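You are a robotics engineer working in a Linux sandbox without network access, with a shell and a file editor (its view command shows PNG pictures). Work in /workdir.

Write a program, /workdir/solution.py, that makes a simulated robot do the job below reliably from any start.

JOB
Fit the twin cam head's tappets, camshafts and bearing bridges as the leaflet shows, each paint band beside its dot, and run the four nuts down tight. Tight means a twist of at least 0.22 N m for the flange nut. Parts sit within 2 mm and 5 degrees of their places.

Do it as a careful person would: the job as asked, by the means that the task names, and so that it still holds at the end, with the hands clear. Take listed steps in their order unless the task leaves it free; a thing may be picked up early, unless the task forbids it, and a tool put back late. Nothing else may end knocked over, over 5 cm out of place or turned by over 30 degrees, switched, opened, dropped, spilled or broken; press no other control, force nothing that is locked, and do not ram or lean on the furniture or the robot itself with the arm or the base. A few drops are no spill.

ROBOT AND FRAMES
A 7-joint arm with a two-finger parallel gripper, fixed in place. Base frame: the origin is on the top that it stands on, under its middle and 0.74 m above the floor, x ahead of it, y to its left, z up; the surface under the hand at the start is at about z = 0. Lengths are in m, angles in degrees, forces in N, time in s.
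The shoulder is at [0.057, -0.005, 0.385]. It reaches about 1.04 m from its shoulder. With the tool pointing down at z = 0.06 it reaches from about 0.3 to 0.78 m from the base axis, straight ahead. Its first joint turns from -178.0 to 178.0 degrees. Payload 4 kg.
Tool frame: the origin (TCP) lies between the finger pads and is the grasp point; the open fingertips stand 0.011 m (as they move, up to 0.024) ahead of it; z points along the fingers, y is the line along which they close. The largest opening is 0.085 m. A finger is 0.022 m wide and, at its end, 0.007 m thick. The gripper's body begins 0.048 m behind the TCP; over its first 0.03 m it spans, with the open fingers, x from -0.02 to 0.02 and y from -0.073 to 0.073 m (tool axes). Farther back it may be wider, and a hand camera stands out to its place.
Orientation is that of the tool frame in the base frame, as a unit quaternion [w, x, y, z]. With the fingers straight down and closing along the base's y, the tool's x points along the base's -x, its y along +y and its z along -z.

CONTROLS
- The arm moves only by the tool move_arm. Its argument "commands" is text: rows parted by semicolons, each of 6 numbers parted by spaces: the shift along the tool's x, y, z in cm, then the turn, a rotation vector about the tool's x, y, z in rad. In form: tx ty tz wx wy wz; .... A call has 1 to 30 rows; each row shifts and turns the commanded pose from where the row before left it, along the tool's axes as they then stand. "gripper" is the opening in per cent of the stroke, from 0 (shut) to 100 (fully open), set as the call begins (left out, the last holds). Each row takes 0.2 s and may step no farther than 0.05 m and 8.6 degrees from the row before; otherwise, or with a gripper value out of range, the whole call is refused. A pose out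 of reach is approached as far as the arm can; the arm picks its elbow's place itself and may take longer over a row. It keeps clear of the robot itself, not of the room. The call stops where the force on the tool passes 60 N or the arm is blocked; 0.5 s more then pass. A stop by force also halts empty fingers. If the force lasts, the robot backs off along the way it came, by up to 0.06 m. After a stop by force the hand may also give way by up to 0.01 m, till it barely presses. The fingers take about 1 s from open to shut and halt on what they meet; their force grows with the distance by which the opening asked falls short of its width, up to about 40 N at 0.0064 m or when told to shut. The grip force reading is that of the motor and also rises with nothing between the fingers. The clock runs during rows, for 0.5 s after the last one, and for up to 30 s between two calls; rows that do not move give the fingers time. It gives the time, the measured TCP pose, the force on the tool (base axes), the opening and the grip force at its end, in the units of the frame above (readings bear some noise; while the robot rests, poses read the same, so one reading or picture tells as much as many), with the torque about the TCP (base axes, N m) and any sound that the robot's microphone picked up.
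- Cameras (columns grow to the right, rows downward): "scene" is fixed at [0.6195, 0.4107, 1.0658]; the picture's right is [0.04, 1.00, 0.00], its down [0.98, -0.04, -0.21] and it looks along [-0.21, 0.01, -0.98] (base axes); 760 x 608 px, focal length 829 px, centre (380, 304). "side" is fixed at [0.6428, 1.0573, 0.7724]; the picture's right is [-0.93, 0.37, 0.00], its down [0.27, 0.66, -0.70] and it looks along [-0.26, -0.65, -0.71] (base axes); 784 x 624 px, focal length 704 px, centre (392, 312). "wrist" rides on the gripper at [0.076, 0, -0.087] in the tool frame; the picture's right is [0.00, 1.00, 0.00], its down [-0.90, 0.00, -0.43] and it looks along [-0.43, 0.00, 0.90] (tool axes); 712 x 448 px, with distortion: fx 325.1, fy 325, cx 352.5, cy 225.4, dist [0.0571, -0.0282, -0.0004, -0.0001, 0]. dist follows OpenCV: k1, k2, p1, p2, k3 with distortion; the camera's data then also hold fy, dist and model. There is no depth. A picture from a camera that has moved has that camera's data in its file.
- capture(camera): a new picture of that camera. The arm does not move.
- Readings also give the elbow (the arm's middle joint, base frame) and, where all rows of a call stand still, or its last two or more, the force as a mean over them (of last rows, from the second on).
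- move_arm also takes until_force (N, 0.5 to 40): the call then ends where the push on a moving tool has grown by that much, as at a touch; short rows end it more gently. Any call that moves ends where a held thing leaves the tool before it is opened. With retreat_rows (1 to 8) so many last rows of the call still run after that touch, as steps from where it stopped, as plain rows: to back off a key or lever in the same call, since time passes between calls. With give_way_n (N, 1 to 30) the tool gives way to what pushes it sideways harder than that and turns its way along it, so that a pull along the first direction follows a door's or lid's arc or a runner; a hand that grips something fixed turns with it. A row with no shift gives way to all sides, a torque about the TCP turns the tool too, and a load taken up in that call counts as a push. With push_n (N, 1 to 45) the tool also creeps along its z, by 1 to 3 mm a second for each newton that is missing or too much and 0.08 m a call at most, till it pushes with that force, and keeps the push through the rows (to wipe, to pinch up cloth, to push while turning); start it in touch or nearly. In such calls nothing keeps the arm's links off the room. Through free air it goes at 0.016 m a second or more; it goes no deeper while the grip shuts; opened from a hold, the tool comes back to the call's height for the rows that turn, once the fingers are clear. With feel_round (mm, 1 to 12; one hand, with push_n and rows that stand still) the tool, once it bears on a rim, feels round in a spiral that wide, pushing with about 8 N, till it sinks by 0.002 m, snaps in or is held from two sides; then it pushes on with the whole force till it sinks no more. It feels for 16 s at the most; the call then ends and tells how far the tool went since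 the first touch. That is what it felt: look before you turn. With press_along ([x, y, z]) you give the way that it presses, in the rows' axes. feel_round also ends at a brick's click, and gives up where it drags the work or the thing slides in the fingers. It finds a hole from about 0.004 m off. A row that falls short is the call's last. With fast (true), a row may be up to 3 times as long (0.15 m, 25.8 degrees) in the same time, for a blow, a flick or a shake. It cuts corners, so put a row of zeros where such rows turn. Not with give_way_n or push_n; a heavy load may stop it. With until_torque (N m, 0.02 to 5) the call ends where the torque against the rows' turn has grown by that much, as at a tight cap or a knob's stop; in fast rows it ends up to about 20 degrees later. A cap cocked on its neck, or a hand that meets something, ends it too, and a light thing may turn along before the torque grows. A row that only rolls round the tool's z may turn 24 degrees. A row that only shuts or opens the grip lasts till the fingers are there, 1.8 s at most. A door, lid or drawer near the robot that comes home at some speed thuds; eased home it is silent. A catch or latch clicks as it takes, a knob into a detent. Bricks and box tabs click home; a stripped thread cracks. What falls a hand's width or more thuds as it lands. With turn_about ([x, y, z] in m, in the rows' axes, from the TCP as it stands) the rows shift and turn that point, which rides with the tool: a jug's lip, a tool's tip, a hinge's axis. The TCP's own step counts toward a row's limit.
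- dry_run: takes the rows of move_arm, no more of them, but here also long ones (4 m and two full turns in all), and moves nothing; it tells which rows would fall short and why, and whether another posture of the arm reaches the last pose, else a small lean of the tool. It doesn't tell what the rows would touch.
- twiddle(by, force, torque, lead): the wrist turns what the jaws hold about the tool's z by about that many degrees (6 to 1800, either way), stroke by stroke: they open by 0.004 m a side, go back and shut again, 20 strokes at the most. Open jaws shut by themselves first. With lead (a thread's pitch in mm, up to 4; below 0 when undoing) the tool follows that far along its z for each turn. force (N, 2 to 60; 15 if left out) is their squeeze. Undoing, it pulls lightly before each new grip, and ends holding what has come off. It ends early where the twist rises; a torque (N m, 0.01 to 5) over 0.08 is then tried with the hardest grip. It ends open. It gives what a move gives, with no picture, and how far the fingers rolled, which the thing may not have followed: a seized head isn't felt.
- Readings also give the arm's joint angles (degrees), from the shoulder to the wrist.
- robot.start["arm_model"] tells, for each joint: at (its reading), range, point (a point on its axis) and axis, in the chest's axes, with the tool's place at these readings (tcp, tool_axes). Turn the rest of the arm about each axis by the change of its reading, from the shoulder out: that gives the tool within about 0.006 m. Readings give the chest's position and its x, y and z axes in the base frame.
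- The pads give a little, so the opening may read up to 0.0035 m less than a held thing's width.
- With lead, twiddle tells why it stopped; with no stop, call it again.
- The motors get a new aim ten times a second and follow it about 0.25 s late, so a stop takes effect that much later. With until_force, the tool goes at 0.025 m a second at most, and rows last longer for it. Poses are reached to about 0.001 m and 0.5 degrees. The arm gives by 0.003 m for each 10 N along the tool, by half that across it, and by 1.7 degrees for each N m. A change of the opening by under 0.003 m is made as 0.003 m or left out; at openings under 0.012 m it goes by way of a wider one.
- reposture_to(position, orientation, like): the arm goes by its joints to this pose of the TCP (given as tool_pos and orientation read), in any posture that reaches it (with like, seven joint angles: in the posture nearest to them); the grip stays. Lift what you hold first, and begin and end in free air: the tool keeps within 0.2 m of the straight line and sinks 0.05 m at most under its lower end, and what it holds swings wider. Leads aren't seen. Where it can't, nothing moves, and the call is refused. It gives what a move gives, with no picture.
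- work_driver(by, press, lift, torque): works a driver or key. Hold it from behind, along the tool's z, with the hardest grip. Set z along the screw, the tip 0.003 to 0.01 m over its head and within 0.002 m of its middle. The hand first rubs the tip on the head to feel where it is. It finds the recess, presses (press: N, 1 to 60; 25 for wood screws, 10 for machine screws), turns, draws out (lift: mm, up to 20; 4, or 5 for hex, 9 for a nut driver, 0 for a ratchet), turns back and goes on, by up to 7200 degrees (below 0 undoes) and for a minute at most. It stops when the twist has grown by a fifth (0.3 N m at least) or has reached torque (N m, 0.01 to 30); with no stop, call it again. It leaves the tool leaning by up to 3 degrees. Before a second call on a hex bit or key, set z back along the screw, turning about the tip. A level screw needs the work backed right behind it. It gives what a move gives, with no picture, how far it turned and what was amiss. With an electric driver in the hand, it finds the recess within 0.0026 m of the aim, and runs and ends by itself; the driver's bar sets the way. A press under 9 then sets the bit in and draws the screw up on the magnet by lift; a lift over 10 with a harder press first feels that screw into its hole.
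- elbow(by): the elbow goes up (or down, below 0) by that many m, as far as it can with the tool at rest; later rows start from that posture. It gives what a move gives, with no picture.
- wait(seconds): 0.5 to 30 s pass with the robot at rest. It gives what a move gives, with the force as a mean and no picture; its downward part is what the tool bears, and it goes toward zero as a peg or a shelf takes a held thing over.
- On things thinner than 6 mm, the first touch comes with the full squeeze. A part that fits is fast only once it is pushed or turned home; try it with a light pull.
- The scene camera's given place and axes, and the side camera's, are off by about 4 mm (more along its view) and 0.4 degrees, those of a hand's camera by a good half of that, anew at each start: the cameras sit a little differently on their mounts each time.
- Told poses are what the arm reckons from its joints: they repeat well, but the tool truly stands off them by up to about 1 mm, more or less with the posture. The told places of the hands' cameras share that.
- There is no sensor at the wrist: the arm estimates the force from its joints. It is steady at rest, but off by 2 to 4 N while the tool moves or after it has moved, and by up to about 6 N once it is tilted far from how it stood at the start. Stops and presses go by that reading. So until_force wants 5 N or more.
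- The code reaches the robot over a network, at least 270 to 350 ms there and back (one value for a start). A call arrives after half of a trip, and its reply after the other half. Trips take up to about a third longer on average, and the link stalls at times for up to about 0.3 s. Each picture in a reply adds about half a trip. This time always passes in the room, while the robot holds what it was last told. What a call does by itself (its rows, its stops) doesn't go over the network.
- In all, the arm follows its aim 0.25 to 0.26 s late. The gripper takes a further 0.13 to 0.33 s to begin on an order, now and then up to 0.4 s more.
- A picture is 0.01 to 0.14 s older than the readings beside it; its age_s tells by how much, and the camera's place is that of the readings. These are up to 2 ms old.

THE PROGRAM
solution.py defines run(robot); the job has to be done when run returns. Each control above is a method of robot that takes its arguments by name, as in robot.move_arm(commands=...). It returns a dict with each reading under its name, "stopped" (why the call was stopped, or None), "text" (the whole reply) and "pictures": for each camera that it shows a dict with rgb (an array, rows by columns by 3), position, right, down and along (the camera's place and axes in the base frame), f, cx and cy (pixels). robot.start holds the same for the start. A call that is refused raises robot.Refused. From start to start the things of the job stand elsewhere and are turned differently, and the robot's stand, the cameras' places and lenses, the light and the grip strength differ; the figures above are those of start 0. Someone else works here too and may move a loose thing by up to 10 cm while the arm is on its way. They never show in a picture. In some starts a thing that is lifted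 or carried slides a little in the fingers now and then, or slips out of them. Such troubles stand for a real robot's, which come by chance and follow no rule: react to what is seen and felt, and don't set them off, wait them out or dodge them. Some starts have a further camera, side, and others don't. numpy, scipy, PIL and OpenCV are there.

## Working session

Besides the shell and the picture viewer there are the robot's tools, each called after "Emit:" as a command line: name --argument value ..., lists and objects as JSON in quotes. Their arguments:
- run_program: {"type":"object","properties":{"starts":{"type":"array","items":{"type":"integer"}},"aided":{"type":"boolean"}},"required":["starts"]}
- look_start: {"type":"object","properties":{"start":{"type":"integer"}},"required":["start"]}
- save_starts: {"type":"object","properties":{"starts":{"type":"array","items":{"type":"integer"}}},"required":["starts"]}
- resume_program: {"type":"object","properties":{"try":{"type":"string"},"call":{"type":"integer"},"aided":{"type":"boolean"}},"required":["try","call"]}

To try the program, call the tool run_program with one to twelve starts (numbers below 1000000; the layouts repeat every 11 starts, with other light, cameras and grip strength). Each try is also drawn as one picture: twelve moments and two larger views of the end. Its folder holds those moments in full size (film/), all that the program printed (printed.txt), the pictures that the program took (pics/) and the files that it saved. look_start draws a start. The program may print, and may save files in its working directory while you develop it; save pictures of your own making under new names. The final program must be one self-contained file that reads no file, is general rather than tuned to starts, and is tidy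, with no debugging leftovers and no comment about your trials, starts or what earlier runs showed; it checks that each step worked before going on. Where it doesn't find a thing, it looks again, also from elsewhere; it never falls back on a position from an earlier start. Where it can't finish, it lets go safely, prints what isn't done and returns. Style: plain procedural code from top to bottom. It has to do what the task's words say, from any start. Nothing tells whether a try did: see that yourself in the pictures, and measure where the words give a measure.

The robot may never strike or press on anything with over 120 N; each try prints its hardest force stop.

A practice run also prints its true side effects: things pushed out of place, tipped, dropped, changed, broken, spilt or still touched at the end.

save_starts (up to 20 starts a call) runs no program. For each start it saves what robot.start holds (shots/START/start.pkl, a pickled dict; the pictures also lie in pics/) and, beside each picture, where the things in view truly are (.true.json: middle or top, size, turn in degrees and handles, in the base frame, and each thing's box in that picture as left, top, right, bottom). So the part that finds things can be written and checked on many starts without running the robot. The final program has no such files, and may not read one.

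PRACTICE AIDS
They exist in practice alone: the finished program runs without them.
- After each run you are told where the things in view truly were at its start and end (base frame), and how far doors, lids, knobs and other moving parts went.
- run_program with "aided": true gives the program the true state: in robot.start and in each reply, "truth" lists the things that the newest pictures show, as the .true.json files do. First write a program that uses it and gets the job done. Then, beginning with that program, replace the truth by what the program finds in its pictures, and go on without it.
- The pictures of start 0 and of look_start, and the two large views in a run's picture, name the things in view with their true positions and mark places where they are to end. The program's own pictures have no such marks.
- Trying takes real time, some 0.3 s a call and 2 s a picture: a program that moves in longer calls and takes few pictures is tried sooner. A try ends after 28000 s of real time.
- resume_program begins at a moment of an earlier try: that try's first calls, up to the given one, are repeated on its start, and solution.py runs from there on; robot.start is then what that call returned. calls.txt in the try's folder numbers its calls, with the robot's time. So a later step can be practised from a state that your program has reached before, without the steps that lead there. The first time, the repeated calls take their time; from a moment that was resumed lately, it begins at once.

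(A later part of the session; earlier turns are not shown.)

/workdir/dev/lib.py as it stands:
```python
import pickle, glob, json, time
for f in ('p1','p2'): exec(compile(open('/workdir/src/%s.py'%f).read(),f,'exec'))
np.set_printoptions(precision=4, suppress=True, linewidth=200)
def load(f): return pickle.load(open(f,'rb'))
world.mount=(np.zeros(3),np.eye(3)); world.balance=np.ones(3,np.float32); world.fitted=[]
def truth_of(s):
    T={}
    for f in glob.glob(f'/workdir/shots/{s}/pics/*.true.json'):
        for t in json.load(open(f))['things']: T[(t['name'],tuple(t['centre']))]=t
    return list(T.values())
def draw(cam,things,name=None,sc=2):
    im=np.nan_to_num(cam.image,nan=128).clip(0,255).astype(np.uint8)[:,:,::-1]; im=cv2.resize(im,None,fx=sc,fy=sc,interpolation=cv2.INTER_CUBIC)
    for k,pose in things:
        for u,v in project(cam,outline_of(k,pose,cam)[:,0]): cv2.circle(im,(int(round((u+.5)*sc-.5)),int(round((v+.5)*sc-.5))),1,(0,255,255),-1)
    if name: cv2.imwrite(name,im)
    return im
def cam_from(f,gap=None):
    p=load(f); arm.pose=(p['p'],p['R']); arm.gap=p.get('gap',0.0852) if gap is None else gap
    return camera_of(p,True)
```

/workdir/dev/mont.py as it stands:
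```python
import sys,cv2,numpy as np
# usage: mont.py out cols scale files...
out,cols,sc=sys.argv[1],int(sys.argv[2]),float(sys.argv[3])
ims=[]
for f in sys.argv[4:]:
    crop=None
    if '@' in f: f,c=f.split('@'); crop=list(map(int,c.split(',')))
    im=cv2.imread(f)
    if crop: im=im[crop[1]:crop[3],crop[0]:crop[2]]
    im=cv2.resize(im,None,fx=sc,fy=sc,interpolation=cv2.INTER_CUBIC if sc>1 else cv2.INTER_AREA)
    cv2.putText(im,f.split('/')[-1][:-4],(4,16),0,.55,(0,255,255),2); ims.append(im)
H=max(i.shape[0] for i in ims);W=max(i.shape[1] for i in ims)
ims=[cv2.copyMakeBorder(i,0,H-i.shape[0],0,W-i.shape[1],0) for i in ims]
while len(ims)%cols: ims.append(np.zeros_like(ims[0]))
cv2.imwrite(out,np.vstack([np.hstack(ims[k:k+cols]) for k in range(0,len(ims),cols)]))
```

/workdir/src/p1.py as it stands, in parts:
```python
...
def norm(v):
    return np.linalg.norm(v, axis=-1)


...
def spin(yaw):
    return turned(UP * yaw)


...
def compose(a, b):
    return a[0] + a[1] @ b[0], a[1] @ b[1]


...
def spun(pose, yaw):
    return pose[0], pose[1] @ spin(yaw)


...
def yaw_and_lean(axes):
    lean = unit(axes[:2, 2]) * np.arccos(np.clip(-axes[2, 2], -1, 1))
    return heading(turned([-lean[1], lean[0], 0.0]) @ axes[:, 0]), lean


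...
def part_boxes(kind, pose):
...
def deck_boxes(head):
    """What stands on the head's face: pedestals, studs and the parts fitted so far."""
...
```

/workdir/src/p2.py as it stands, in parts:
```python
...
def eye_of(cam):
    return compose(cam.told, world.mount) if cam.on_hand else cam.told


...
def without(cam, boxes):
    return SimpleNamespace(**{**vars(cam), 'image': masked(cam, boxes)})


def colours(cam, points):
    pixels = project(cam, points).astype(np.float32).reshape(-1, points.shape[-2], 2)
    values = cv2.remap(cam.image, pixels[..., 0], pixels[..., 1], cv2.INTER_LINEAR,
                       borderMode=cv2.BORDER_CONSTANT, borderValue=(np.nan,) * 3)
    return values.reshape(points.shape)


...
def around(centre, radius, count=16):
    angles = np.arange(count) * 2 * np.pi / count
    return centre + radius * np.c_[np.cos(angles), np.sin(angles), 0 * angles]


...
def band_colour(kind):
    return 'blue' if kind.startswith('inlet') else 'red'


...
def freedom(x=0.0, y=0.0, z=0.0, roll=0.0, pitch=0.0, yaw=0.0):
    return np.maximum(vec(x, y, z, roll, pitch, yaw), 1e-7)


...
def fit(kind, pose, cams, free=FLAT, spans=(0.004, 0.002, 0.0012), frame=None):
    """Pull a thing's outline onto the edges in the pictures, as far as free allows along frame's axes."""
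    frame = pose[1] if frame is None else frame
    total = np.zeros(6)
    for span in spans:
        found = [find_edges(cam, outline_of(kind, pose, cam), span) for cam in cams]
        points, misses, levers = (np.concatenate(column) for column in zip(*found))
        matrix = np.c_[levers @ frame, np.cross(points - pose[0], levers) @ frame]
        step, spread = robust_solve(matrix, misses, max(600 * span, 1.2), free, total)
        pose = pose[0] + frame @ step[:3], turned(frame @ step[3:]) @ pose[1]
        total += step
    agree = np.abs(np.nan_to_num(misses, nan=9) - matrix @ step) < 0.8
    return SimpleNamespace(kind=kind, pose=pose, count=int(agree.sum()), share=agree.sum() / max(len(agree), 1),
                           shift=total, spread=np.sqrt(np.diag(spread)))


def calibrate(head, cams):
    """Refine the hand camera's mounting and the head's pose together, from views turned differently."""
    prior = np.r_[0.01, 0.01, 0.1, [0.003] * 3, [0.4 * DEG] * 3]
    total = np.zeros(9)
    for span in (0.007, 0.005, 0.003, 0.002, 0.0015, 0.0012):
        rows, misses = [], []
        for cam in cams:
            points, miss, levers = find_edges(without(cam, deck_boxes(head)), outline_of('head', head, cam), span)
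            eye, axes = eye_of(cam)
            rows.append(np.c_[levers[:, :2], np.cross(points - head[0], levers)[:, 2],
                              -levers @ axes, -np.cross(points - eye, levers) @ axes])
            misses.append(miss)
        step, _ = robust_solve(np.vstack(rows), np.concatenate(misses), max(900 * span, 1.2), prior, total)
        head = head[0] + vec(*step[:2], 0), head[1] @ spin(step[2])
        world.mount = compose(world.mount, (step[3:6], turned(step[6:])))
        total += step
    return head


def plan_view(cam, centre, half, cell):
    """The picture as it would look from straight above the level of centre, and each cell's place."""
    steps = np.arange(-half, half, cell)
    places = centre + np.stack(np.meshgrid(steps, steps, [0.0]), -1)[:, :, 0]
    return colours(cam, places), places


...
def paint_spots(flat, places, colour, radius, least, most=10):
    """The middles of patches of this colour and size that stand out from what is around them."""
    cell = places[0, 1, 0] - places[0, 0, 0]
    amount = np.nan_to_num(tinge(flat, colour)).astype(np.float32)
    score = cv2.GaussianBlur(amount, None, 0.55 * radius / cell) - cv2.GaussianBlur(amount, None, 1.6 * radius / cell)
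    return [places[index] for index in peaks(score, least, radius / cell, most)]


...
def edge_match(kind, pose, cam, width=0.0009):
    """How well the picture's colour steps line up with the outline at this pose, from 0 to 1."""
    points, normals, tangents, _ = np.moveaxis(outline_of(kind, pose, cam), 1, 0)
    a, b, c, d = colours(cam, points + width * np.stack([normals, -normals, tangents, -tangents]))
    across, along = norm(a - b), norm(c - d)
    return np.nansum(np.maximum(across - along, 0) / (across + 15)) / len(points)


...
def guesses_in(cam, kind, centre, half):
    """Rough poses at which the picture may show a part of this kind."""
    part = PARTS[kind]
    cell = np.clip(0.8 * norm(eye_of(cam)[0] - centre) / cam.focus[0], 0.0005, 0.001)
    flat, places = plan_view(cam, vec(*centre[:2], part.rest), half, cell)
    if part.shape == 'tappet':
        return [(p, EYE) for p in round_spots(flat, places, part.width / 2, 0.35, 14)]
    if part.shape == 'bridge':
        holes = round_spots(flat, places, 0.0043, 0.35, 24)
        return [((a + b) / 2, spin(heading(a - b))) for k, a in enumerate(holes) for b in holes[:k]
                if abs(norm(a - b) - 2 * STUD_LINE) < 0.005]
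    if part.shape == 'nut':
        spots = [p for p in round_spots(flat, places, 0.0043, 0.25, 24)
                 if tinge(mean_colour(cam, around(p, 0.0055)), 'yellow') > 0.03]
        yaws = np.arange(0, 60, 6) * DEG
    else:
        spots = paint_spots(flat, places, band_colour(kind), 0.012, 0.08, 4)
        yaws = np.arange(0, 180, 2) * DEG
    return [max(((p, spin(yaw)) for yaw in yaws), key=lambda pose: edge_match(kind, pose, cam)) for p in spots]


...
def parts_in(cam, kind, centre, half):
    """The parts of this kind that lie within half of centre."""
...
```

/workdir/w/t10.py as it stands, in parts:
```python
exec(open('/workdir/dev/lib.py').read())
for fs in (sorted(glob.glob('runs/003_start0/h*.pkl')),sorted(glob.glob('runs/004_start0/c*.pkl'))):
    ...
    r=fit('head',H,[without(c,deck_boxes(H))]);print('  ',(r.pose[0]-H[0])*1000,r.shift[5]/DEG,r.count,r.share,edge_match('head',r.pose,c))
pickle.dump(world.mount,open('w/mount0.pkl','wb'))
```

```bash
cd /workdir && python3 -c "
import pickle,numpy as np
np.set_printoptions(precision=5,suppress=True)
print(pickle.load(open('w/ba.pkl','rb')))" | head -20
cat > w/t9.py <<'E'
exec(open('/workdir/dev/lib.py').read())
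import os,warnings
warnings.simplefilter('ignore')
world.mount=load('w/mount0.pkl')
T=truth_of(0)
for f in sorted(glob.glob('runs/003_start0/[gb]*.pkl')+glob.glob('runs/004_start0/g*.pkl')):
    cam=cam_from(f); e=eye_of(cam); c=e[0]+e[1][:,2]*(e[0][2]-0.02)/-e[1][2,2]
    print(f)
    things=[]
    for k in PARTS:
        r=parts_in(cam,k,c,0.2)
        for th in r:
            d=min(T,key=lambda t:norm(th.pose[0][:2]-t['centre'][:2]))
            extra=''
            if 'tappet' in k:
                v=colours(cam,np.vstack([around(th.pose[0],q*PARTS[k].width/2) for q in (.25,.5,.8)])); extra='%s sd %.1f'%(np.nanmedian(v,0).round(),np.nanstd(v.mean(1)))
            if 'bridge' in k:
                v=colours(cam,th.pose[0]+np.outer(np.linspace(-.038,.038,30),th.pose[1][:,0])); extra='%s sd %.1f'%(np.nanmedian(v,0).round(),np.nanstd(np.diff(v.mean(1))))
            print('   %-9s n %d sh %.2f m %.2f| %s %s'%(k[:9],th.count,th.share,edge_match(k,th.pose,cam),d['name'][:10],((th.pose[0]-d['centre'])[:2]*1000).round(1)),extra)
E
python3 w/t9.py
```

```text
(array([ 0.00192, -0.00006, -0.00512,  0.0043 ,  0.0019 ,  0.00415]), np.float64(0.059725749546738725), array([[-0.07389,  0.02779,  0.01423],
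       [-0.03329,  0.0275 ,  0.01421],
       [ 0.03502,  0.02736,  0.01426],
       [ 0.07592,  0.02707,  0.01426],
       [-0.07424, -0.02777,  0.01221],
       [-0.03353, -0.028  ,  0.01219],
       [ 0.03479, -0.02834,  0.01223],
       [ 0.07572, -0.02859,  0.01219],
       [-0.05371, -0.00019,  0.00904],
       [ 0.05538, -0.0006 ,  0.00904],
       [-0.08324, -0.05199,  0.00437],
       [-0.08284,  0.05183,  0.00439],
       [ 0.08462, -0.05271,  0.00436],
       [ 0.08507,  0.05125,  0.00437],
       [-0.01095,  0.05172,  0.00536],
       [-0.01132, -0.05238,  0.00532]]), array([[ 0.00008, -0.00009, -0.00017, -0.00012, -0.00013,  0.00018],
       [-0.00004,  0.0001 , -0.00009,  0.00005,  0.00009,  0.00028],
       [ 0.     ,  0.00008, -0.00003,  0.0007 ,  0.00009, -0.00007],
       [ 0.00006, -0.00002, -0.00005,  0.00064, -0.00032,  0.00009],
       [-0.00027, -0.00001,  0.00015, -0.00023,  0.00035, -0.00104],
runs/003_start0/b0.pkl
   inlet tap n 48 sh 1.00 m 0.83| inlet tapp [ 0.4 -0.7] [140. 144. 152.] sd 2.5
   inlet tap n 48 sh 1.00 m 0.81| inlet tapp [0.8 0.1] [137. 142. 149.] sd 1.8
   inlet tap n 48 sh 1.00 m 0.78| inlet tapp [ 0.3 -0.6] [135. 140. 148.] sd 1.7
   inlet tap n 48 sh 1.00 m 0.77| inlet tapp [ 0.8 -1. ] [135. 138. 145.] sd 1.7
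   inlet tap n 35 sh 0.73 m 0.28| flange nut [-3.8  5.1] [ 78. 107. 132.] sd 32.2
   exhaust t n 47 sh 0.98 m 0.67| exhaust ta [ 0.6 -0.7] [20. 31. 37.] sd 1.0
   exhaust t n 44 sh 0.92 m 0.64| exhaust ta [ 0.3 -0.8] [19. 30. 35.] sd 1.1
   exhaust t n 43 sh 0.90 m 0.70| exhaust ta [ 0.2 -0.2] [14. 26. 30.] sd 1.8
   exhaust t n 42 sh 0.88 m 0.70| exhaust ta [ 0.8 -0.4] [13. 25. 29.] sd 1.3
   exhaust t n 34 sh 0.71 m 0.40| flange nut [-6.6  4.9] [ 91. 103. 122.] sd 31.8
   exhaust t n 34 sh 0.71 m 0.31| twin cam h [-40.4 -79.2] [53. 65. 67.] sd 12.0
   nut       n 54 sh 1.00 m 0.82| flange nut [ 0.6 -1. ] 
   nut       n 50 sh 0.93 m 0.76| flange nut [ 0.2 -0.3] 
   nut       n 50 sh 0.93 m 0.74| flange nut [-4.7 49.5] 
   nut       n 50 sh 0.93 m 0.71| flange nut [ 0.8 -0.4] 
   nut       n 38 sh 0.70 m 0.26| twin cam h [ 12.  -62.7] 
   nut       n 35 sh 0.65 m 0.17| twin cam h [ 88.5 -47.3] 
   nut       n 34 sh 0.63 m 0.18| twin cam h [ 57.  -57.9] 
runs/003_start0/b1.pkl
   inlet tap n 39 sh 0.91 m 0.68| inlet tapp [ 0.2 -0.7] [144. 149. 156.] sd 1.2
   inlet tap n 30 sh 0.91 m 0.54| inlet tapp [ 0.7 -0.1] [143. 146. 154.] sd 4.9
   exhaust t n 46 sh 0.96 m 0.70| exhaust ta [ 0.3 -1. ] [23. 34. 40.] sd 1.1
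   exhaust t n 46 sh 0.96 m 0.70| exhaust ta [ 0.6 -0.8] [26. 37. 42.] sd 2.5
   exhaust t n 40 sh 0.83 m 0.73| exhaust ta [ 0.8 -0.6] [13. 25. 30.] sd 2.7
   nut       n 54 sh 1.00 m 0.85| flange nut [ 0.5 -0.5] 
   nut       n 53 sh 0.98 m 0.80| flange nut [-4.3 49.7] 
   nut       n 51 sh 0.94 m 0.80| flange nut [ 1.1 -0.4] 
   nut       n 38 sh 0.78 m 0.19| twin cam h [ 45.4 -56.5] 
runs/003_start0/b2.pkl
   exhaust t n 48 sh 1.00 m 0.70| exhaust ta [ 0.8 -0.6] [21. 31. 37.] sd 1.3
   exhaust t n 45 sh 0.94 m 0.68| exhaust ta [ 0.9 -0.6] [21. 31. 37.] sd 1.2
   exhaust t n 37 sh 0.77 m 0.67| exhaust ta [ 0.4 -1. ] [30. 39. 47.] sd 3.7
   nut       n 54 sh 1.00 m 0.78| flange nut [-4.3 50. ] 
   nut       n 52 sh 0.98 m 0.78| flange nut [ 1.2 -0.1] 
   nut       n 50 sh 0.93 m 0.79| flange nut [ 0.6 -0.2] 
runs/003_start0/g0.pkl
   inlet tap n 34 sh 0.71 m 0.29| inlet cams [  2.7 109.7] [74. 72. 72.] sd 47.9
   exhaust t n 37 sh 0.77 m 0.38| twin cam h [44.  78.4] [27. 34. 36.] sd 4.5
   exhaust t n 36 sh 0.75 m 0.38| inlet cams [ -0.7 101.7] [82. 74. 72.] sd 42.9
   exhaust t n 36 sh 0.75 m 0.29| bearing br [ 37.4 124.7] [173.  67.  62.] sd 8.9
   exhaust t n 35 sh 0.73 m 0.39| inlet cams [  -0.6 -115.5] [159. 165. 173.] sd 38.0
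   exhaust t n 33 sh 0.69 m 0.37| exhaust ca [  3.  101.8] [90. 92. 98.] sd 52.8
   exhaust t n 30 sh 0.62 m 0.34| exhaust ca [ 6.2 79.4] [131. 132. 138.] sd 52.5
   inlet cam n 121 sh 0.82 m 0.57| inlet cams [ 1.  -7.8] 
   exhaust c n 131 sh 0.89 m 0.57| exhaust ca [ 1.3 -7.8] 
   bridge    n 108 sh 1.00 m 0.88| bearing br [ 1.6 -0.2] [170. 169. 173.] sd 1.6
   bridge    n 108 sh 1.00 m 0.88| bearing br [ 1.6 -0.6] [163. 163. 168.] sd 2.0
runs/003_start0/g1.pkl
   inlet tap n 35 sh 0.73 m 0.44| inlet cams [  5. 113.] [114. 119. 124.] sd 61.3
   inlet tap n 34 sh 0.71 m 0.35| exhaust ca [  4.  105.3] [82. 80. 80.] sd 62.2
   inlet tap n 31 sh 0.65 m 0.35| twin cam h [-11.3  75.7] [97. 86. 76.] sd 12.5
   exhaust t n 33 sh 0.69 m 0.50| inlet cams [  3.3 107.4] [152. 144. 145.] sd 60.7
   exhaust t n 33 sh 0.69 m 0.42| exhaust ca [  6.4 106.3] [159. 162. 170.] sd 58.5
   exhaust t n 30 sh 0.62 m 0.41| exhaust ca [11.1 85.2] [182. 179. 183.] sd 62.7
   inlet cam n 64 sh 0.46 m 0.39| inlet cams [-20.1  47.9] 
   exhaust c n 131 sh 0.89 m 0.60| exhaust ca [ 1.6 -7.7] 
   bridge    n 108 sh 1.00 m 0.88| bearing br [ 1.6 -0.7] [195. 193. 198.] sd 1.5
   bridge    n 108 sh 1.00 m 0.88| bearing br [ 1.7 -0.2] [186. 185. 189.] sd 1.9
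   nut       n 40 sh 0.74 m 0.29| twin cam h [20.7 68. ] 
runs/004_start0/g2.pkl
   inlet tap n 34 sh 0.71 m 0.31| exhaust ca [-2.7 86. ] [176. 175. 184.] sd 61.3
   inlet tap n 33 sh 0.69 m 0.36| exhaust ca [ 2.7 60.1] [ 92.  95. 101.] sd 36.6
   inlet tap n 30 sh 0.62 m 0.28| inlet cams [-112.6  -84.9] [162. 158. 158.] sd 3.0
   inlet tap n 30 sh 0.62 m 0.31| inlet cams [ -9.1 -58.3] [ 91.  96. 102.] sd 18.6
   exhaust t n 34 sh 0.71 m 0.30| exhaust ca [-3.4 59.4] [100. 102. 113.] sd 28.2
   exhaust t n 33 sh 0.69 m 0.28| inlet cams [-111.2  -61.6] [160. 156. 156.] sd 4.3
   exhaust t n 30 sh 0.62 m 0.29| exhaust ca [ 1.4 85.3] [179. 178. 186.] sd 54.5
   exhaust c n 83 sh 0.57 m 0.42| exhaust ca [-0.  -2.7] 
   bridge    n 100 sh 0.93 m 0.86| bearing br [ 0.6 -0.8] [145. 147. 154.] sd 2.1
   bridge    n 94 sh 0.87 m 0.87| bearing br [ 0.8 -0.5] [156. 157. 164.] sd 1.7
runs/004_start0/g3.pkl
   inlet tap n 40 sh 0.83 m 0.30| inlet cams [-11.   63.4] [109. 113. 124.] sd 24.2
   inlet tap n 37 sh 0.77 m 0.37| inlet cams [-11.3 -63.1] [84. 90. 96.] sd 20.8
   exhaust t n 44 sh 0.92 m 0.42| inlet cams [-11.6  63.2] [114. 117. 129.] sd 22.0
   exhaust t n 41 sh 0.85 m 0.40| exhaust ca [-6.  64.2] [118. 122. 132.] sd 26.5
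   exhaust t n 41 sh 0.85 m 0.27| inlet cams [ -7.6 -59.7] [83. 88. 94.] sd 14.4
   exhaust t n 36 sh 0.75 m 0.32| inlet cams [  -8.7 -114.4] [146. 148. 153.] sd 12.0
   exhaust t n 30 sh 0.62 m 0.31| exhaust ca [-6.9 19.2] [118.  96. 104.] sd 14.3
   exhaust c n 78 sh 0.57 m 0.45| exhaust ca [ 0.  -2.5] 
   bridge    n 84 sh 0.78 m 0.84| bearing br [ 0.8 -0.9] [154. 158. 167.] sd 2.1
   bridge    n 80 sh 0.81 m 0.82| bearing br [ 1.  -0.6] [142. 145. 153.] sd 1.6
   nut       n 35 sh 0.65 m 0.26| twin cam h [-53.  67.] 
```

```bash
cd /workdir && python3 - <<'E'
s=open('src/p2.py').read()
s=s.replace('''    agree = np.abs(np.nan_to_num(misses, nan=9) - matrix @ step) < 0.8
    return SimpleNamespace(kind=kind, pose=pose, count=int(agree.sum()), share=agree.sum() / max(len(agree), 1),
                           shift=total, spread=np.sqrt(np.diag(spread)))
''','''    agree = np.abs(np.nan_to_num(misses, nan=9) - matrix @ step) < 1.0
    return SimpleNamespace(kind=kind, pose=pose, shift=total, spread=np.sqrt(np.diag(spread)), count=agree.sum(),
                           share=agree.sum() / max(len(agree), 1), match=edge_match(kind, pose, cams[-1]))
''')
s=s.replace('''    return np.nansum(np.maximum(across - along, 0) / (across + 15)) / len(points)
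''','''    scores = np.maximum(across - along, 0) / (across + 15)
    return np.nansum(scores) / max(np.isfinite(scores).sum(), 24)
''')
s=s.replace("prior = np.r_[0.01, 0.01, 0.1, [0.003] * 3, [0.4 * DEG] * 3]","prior = np.r_[0.01, 0.01, 0.1, 0.003, 0.003, 0.007, [0.4 * DEG] * 3]")
s=s.replace("    flat, places = plan_view(cam, vec(*centre[:2], part.rest), half, cell)\n    if part.shape == 'tappet':","    proud = 0.008 * UP * (part.shape == 'camshaft')\n    flat, places = plan_view(cam, centre + proud, half, cell)\n    if part.shape == 'tappet':")
s=s.replace("spots = paint_spots(flat, places, band_colour(kind), 0.012, 0.08, 4)","spots = [p - proud for p in paint_spots(flat, places, band_colour(kind), 0.012, 0.08, 4)]")
open('src/p2.py','w').write(s)
E
cat > w/t11.py <<'E'
exec(open('/workdir/dev/lib.py').read())
import os,warnings
warnings.simplefilter('ignore')
world.mount=load('w/mount0.pkl')
H0=(vec(.4109,.3678,0),spin(10.75*DEG))
ims=[]
for f,k in [('005_start0/t1','inlet tappet'),('005_start0/t2','inlet tappet'),('005_start0/t3','inlet tappet'),('005_start0/t4','inlet tappet'),('006_start0/k2','exhaust camshaft'),('006_start0/k3','exhaust camshaft'),('006_start0/b1','bridge'),('006_start0/b3','bridge'),('006_start0/b4','bridge'),('006_start0/n1','nut'),('006_start0/n3','nut'),('006_start0/n4','nut')]:
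    cam=cam_from('runs/%s.pkl'%f); tool=cam.tool; print(f,tool[0]*1000,arm.gap,round(yaw_and_lean(tool[1])[0]/DEG),yaw_and_lean(tool[1])[1]/DEG)
    yaw=yaw_and_lean(tool[1])[0]
    d={'inlet tappet':0.016,'exhaust camshaft':0.016,'bridge':0.0104,'nut':0.0198}[k]
    P=(tool[0]+d*tool[1][:,2],spin(yaw))
    best=None
    for fl in ((0,np.pi) if 'cam' in k else (0,)):
      for dx in ((-.008,.008) if 'cam' in k else (0,)):
        r=fit(k,compose(spun(P,fl),(vec(dx,0,0),EYE)),[cam],freedom(.003,.001,.002,0.01,.04,.02))
        if best is None or r.count>best.count: best=r
    r=best
    print('   ',r.shift[:3]*1000,r.shift[3:]/DEG,'sp',r.spread[:3]*1000,r.spread[3:]/DEG,r.count,'%.2f %.2f'%(r.share,r.match))
    c2=without(cam,deck_boxes(H0)+part_boxes(k,r.pose)); h=fit('head',H0,[c2]); print('    head',(h.pose[0]-H0[0])*1000,h.shift[5]/DEG,h.count,'%.2f %.2f'%(h.share,h.match),h.spread[:2]*1000)
    ims.append('w/i_%d.png'%len(ims)); draw(cam,[(k,r.pose),('head',h.pose)],ims[-1],1)
os.system('python3 dev/mont.py w/a.png 3 0.9 '+' '.join(ims))
E
python3 w/t11.py
```

```text
005_start0/t1 [376.9 147.   43. ] 0.0241 11 [-0.0105  0.1141]
    [ 0.532  -0.4046  0.3821] [-0.0624  0.7576 -0.0002] sp [1.3361 0.3994 1.631 ] [0.5687 2.0197 1.1459] 11 0.52 0.29
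    head [0. 0. 0.] 0.0 0 0.00 0.00 [10. 10.]
005_start0/t2 [376.4 147.1 160.6] 0.0241 11 [-0.0105  0.1141]
    [-3.2947 -0.3722 -2.5304] [ 0.0019 -7.2621  0.0018] sp [1.1701 0.4348 1.6368] [0.5575 1.1381 1.144 ] 17 0.77 0.59
    head [-0.7667  0.0935 -0.    ] 0.7021229442585228 98 1.00 0.76 [0.2308 0.2804]
005_start0/t3 [450.7 346.9 105.1] 0.0241 11 [-0.0105  0.1141]
    [ 0.222  -0.4514  0.7825] [-0.0902  1.2326  0.005 ] sp [1.0695 0.438  1.534 ] [0.5644 1.4596 1.1459] 14 0.70 0.39
    head [ 0.2571 -0.3879 -0.    ] -0.05768575619346213 125 0.81 0.77 [0.0829 0.1193]
005_start0/t4 [449.8 346.9  86.1] 0.0241 11 [-0.0211  0.2282]
    [ 4.0254 -0.7101  2.9787] [ 0.001   5.5928 -0.0003] sp [0.9197 0.283  1.39  ] [0.559  1.5943 1.1449] 20 1.00 0.63
    head [ 0.3383 -0.4619 -0.    ] -0.062233797171419566 91 0.70 0.72 [0.0866 0.1559]
006_start0/k2 [359.6 677.6 197. ] 0.02 89 [ 0.1095 11.8474]
    [0.453  0.0353 1.6629] [-0.0004 -0.0765  0.5511] sp [0.381  0.265  0.6679] [0.573  0.6377 0.2303] 44 0.69 0.52
    head [0. 0. 0.] 0.0 0 0.00 0.00 [10. 10.]
006_start0/k3 [421.4 341.1 119.7] 0.0196 11 [11.6724  2.1581]
    [ 1.4911  0.5869 -0.1386] [ 0.0008 -1.6609 -0.0925] sp [0.331  0.2232 0.6035] [0.5729 0.5752 0.1901] 57 0.85 0.62
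    head [-0.5002 -0.3415  0.    ] 0.04132586996650794 103 0.87 0.72 [0.11   0.1592]
006_start0/b1 [431.4 631.3  33.4] 0.016 89 [ 0.282  12.0152]
    [-0.3981  0.119   1.5459] [ 0.0037 -0.5801  0.0343] sp [0.1319 0.1594 0.6018] [0.571  0.6328 0.2194] 54 1.00 0.85
    head [0. 0. 0.] 0.0 0 0.00 0.00 [10. 10.]
006_start0/b3 [512.6 385.  150.4] 0.016 101 [-2.1607 11.7777]
    [-0.7412  0.6032  0.6373] [-0.0065 -0.1696  0.037 ] sp [0.1396 0.2182 0.6628] [0.5717 0.7035 0.2854] 47 0.90 0.57
    head [ 0.3438 -0.1327  0.    ] 0.06453048039251885 251 0.86 0.61 [0.0875 0.0768]
006_start0/b4 [513.1 384.8 114.2] 0.016 101 [-2.1862 11.944 ]
    [-1.0143 -0.235   1.0468] [-0.022  -1.8102  0.6276] sp [0.236  0.1431 0.8723] [0.5719 0.791  0.2082] 34 0.60 0.34
    head [ 0.6115 -0.1939  0.    ] -0.024069710951993766 171 0.79 0.67 [0.0917 0.0827]
006_start0/n1 [436.6 103.2  38.8] 0.0133 6 [-0.2166 -0.2409]
    [-0.4209 -0.6352  0.8536] [-0.0134  1.0439 -0.0421] sp [1.0771 0.1686 1.5457] [0.5667 1.6831 1.1208] 30 1.00 0.84
    head [0. 0. 0.] 0.0 0 0.00 0.00 [10. 10.]
006_start0/n3 [521.9 340.2 147.5] 0.0133 101 [-0.1613 -0.0154]
    [-1.053   0.4401  0.9129] [ 0.0155  0.7692 -0.0974] sp [1.0893 0.1915 1.5746] [0.568  1.6978 1.1212] 27 0.96 0.56
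    head [ 0.2919 -0.1109  0.    ] -0.019187237539943024 232 0.72 0.56 [0.0823 0.08  ]
006_start0/n4 [521.2 340.3 139. ] 0.0133 101 [-0.1614 -0.0151]
    [-1.0172  0.5344  0.8199] [-0.0045  0.6104  0.0284] sp [1.0886 0.1777 1.5754] [0.5678 1.7128 1.1278] 27 0.96 0.65
    head [ 0.2815 -0.2908  0.    ] -0.10470763843621643 198 0.65 0.52 [0.0851 0.0803]
```

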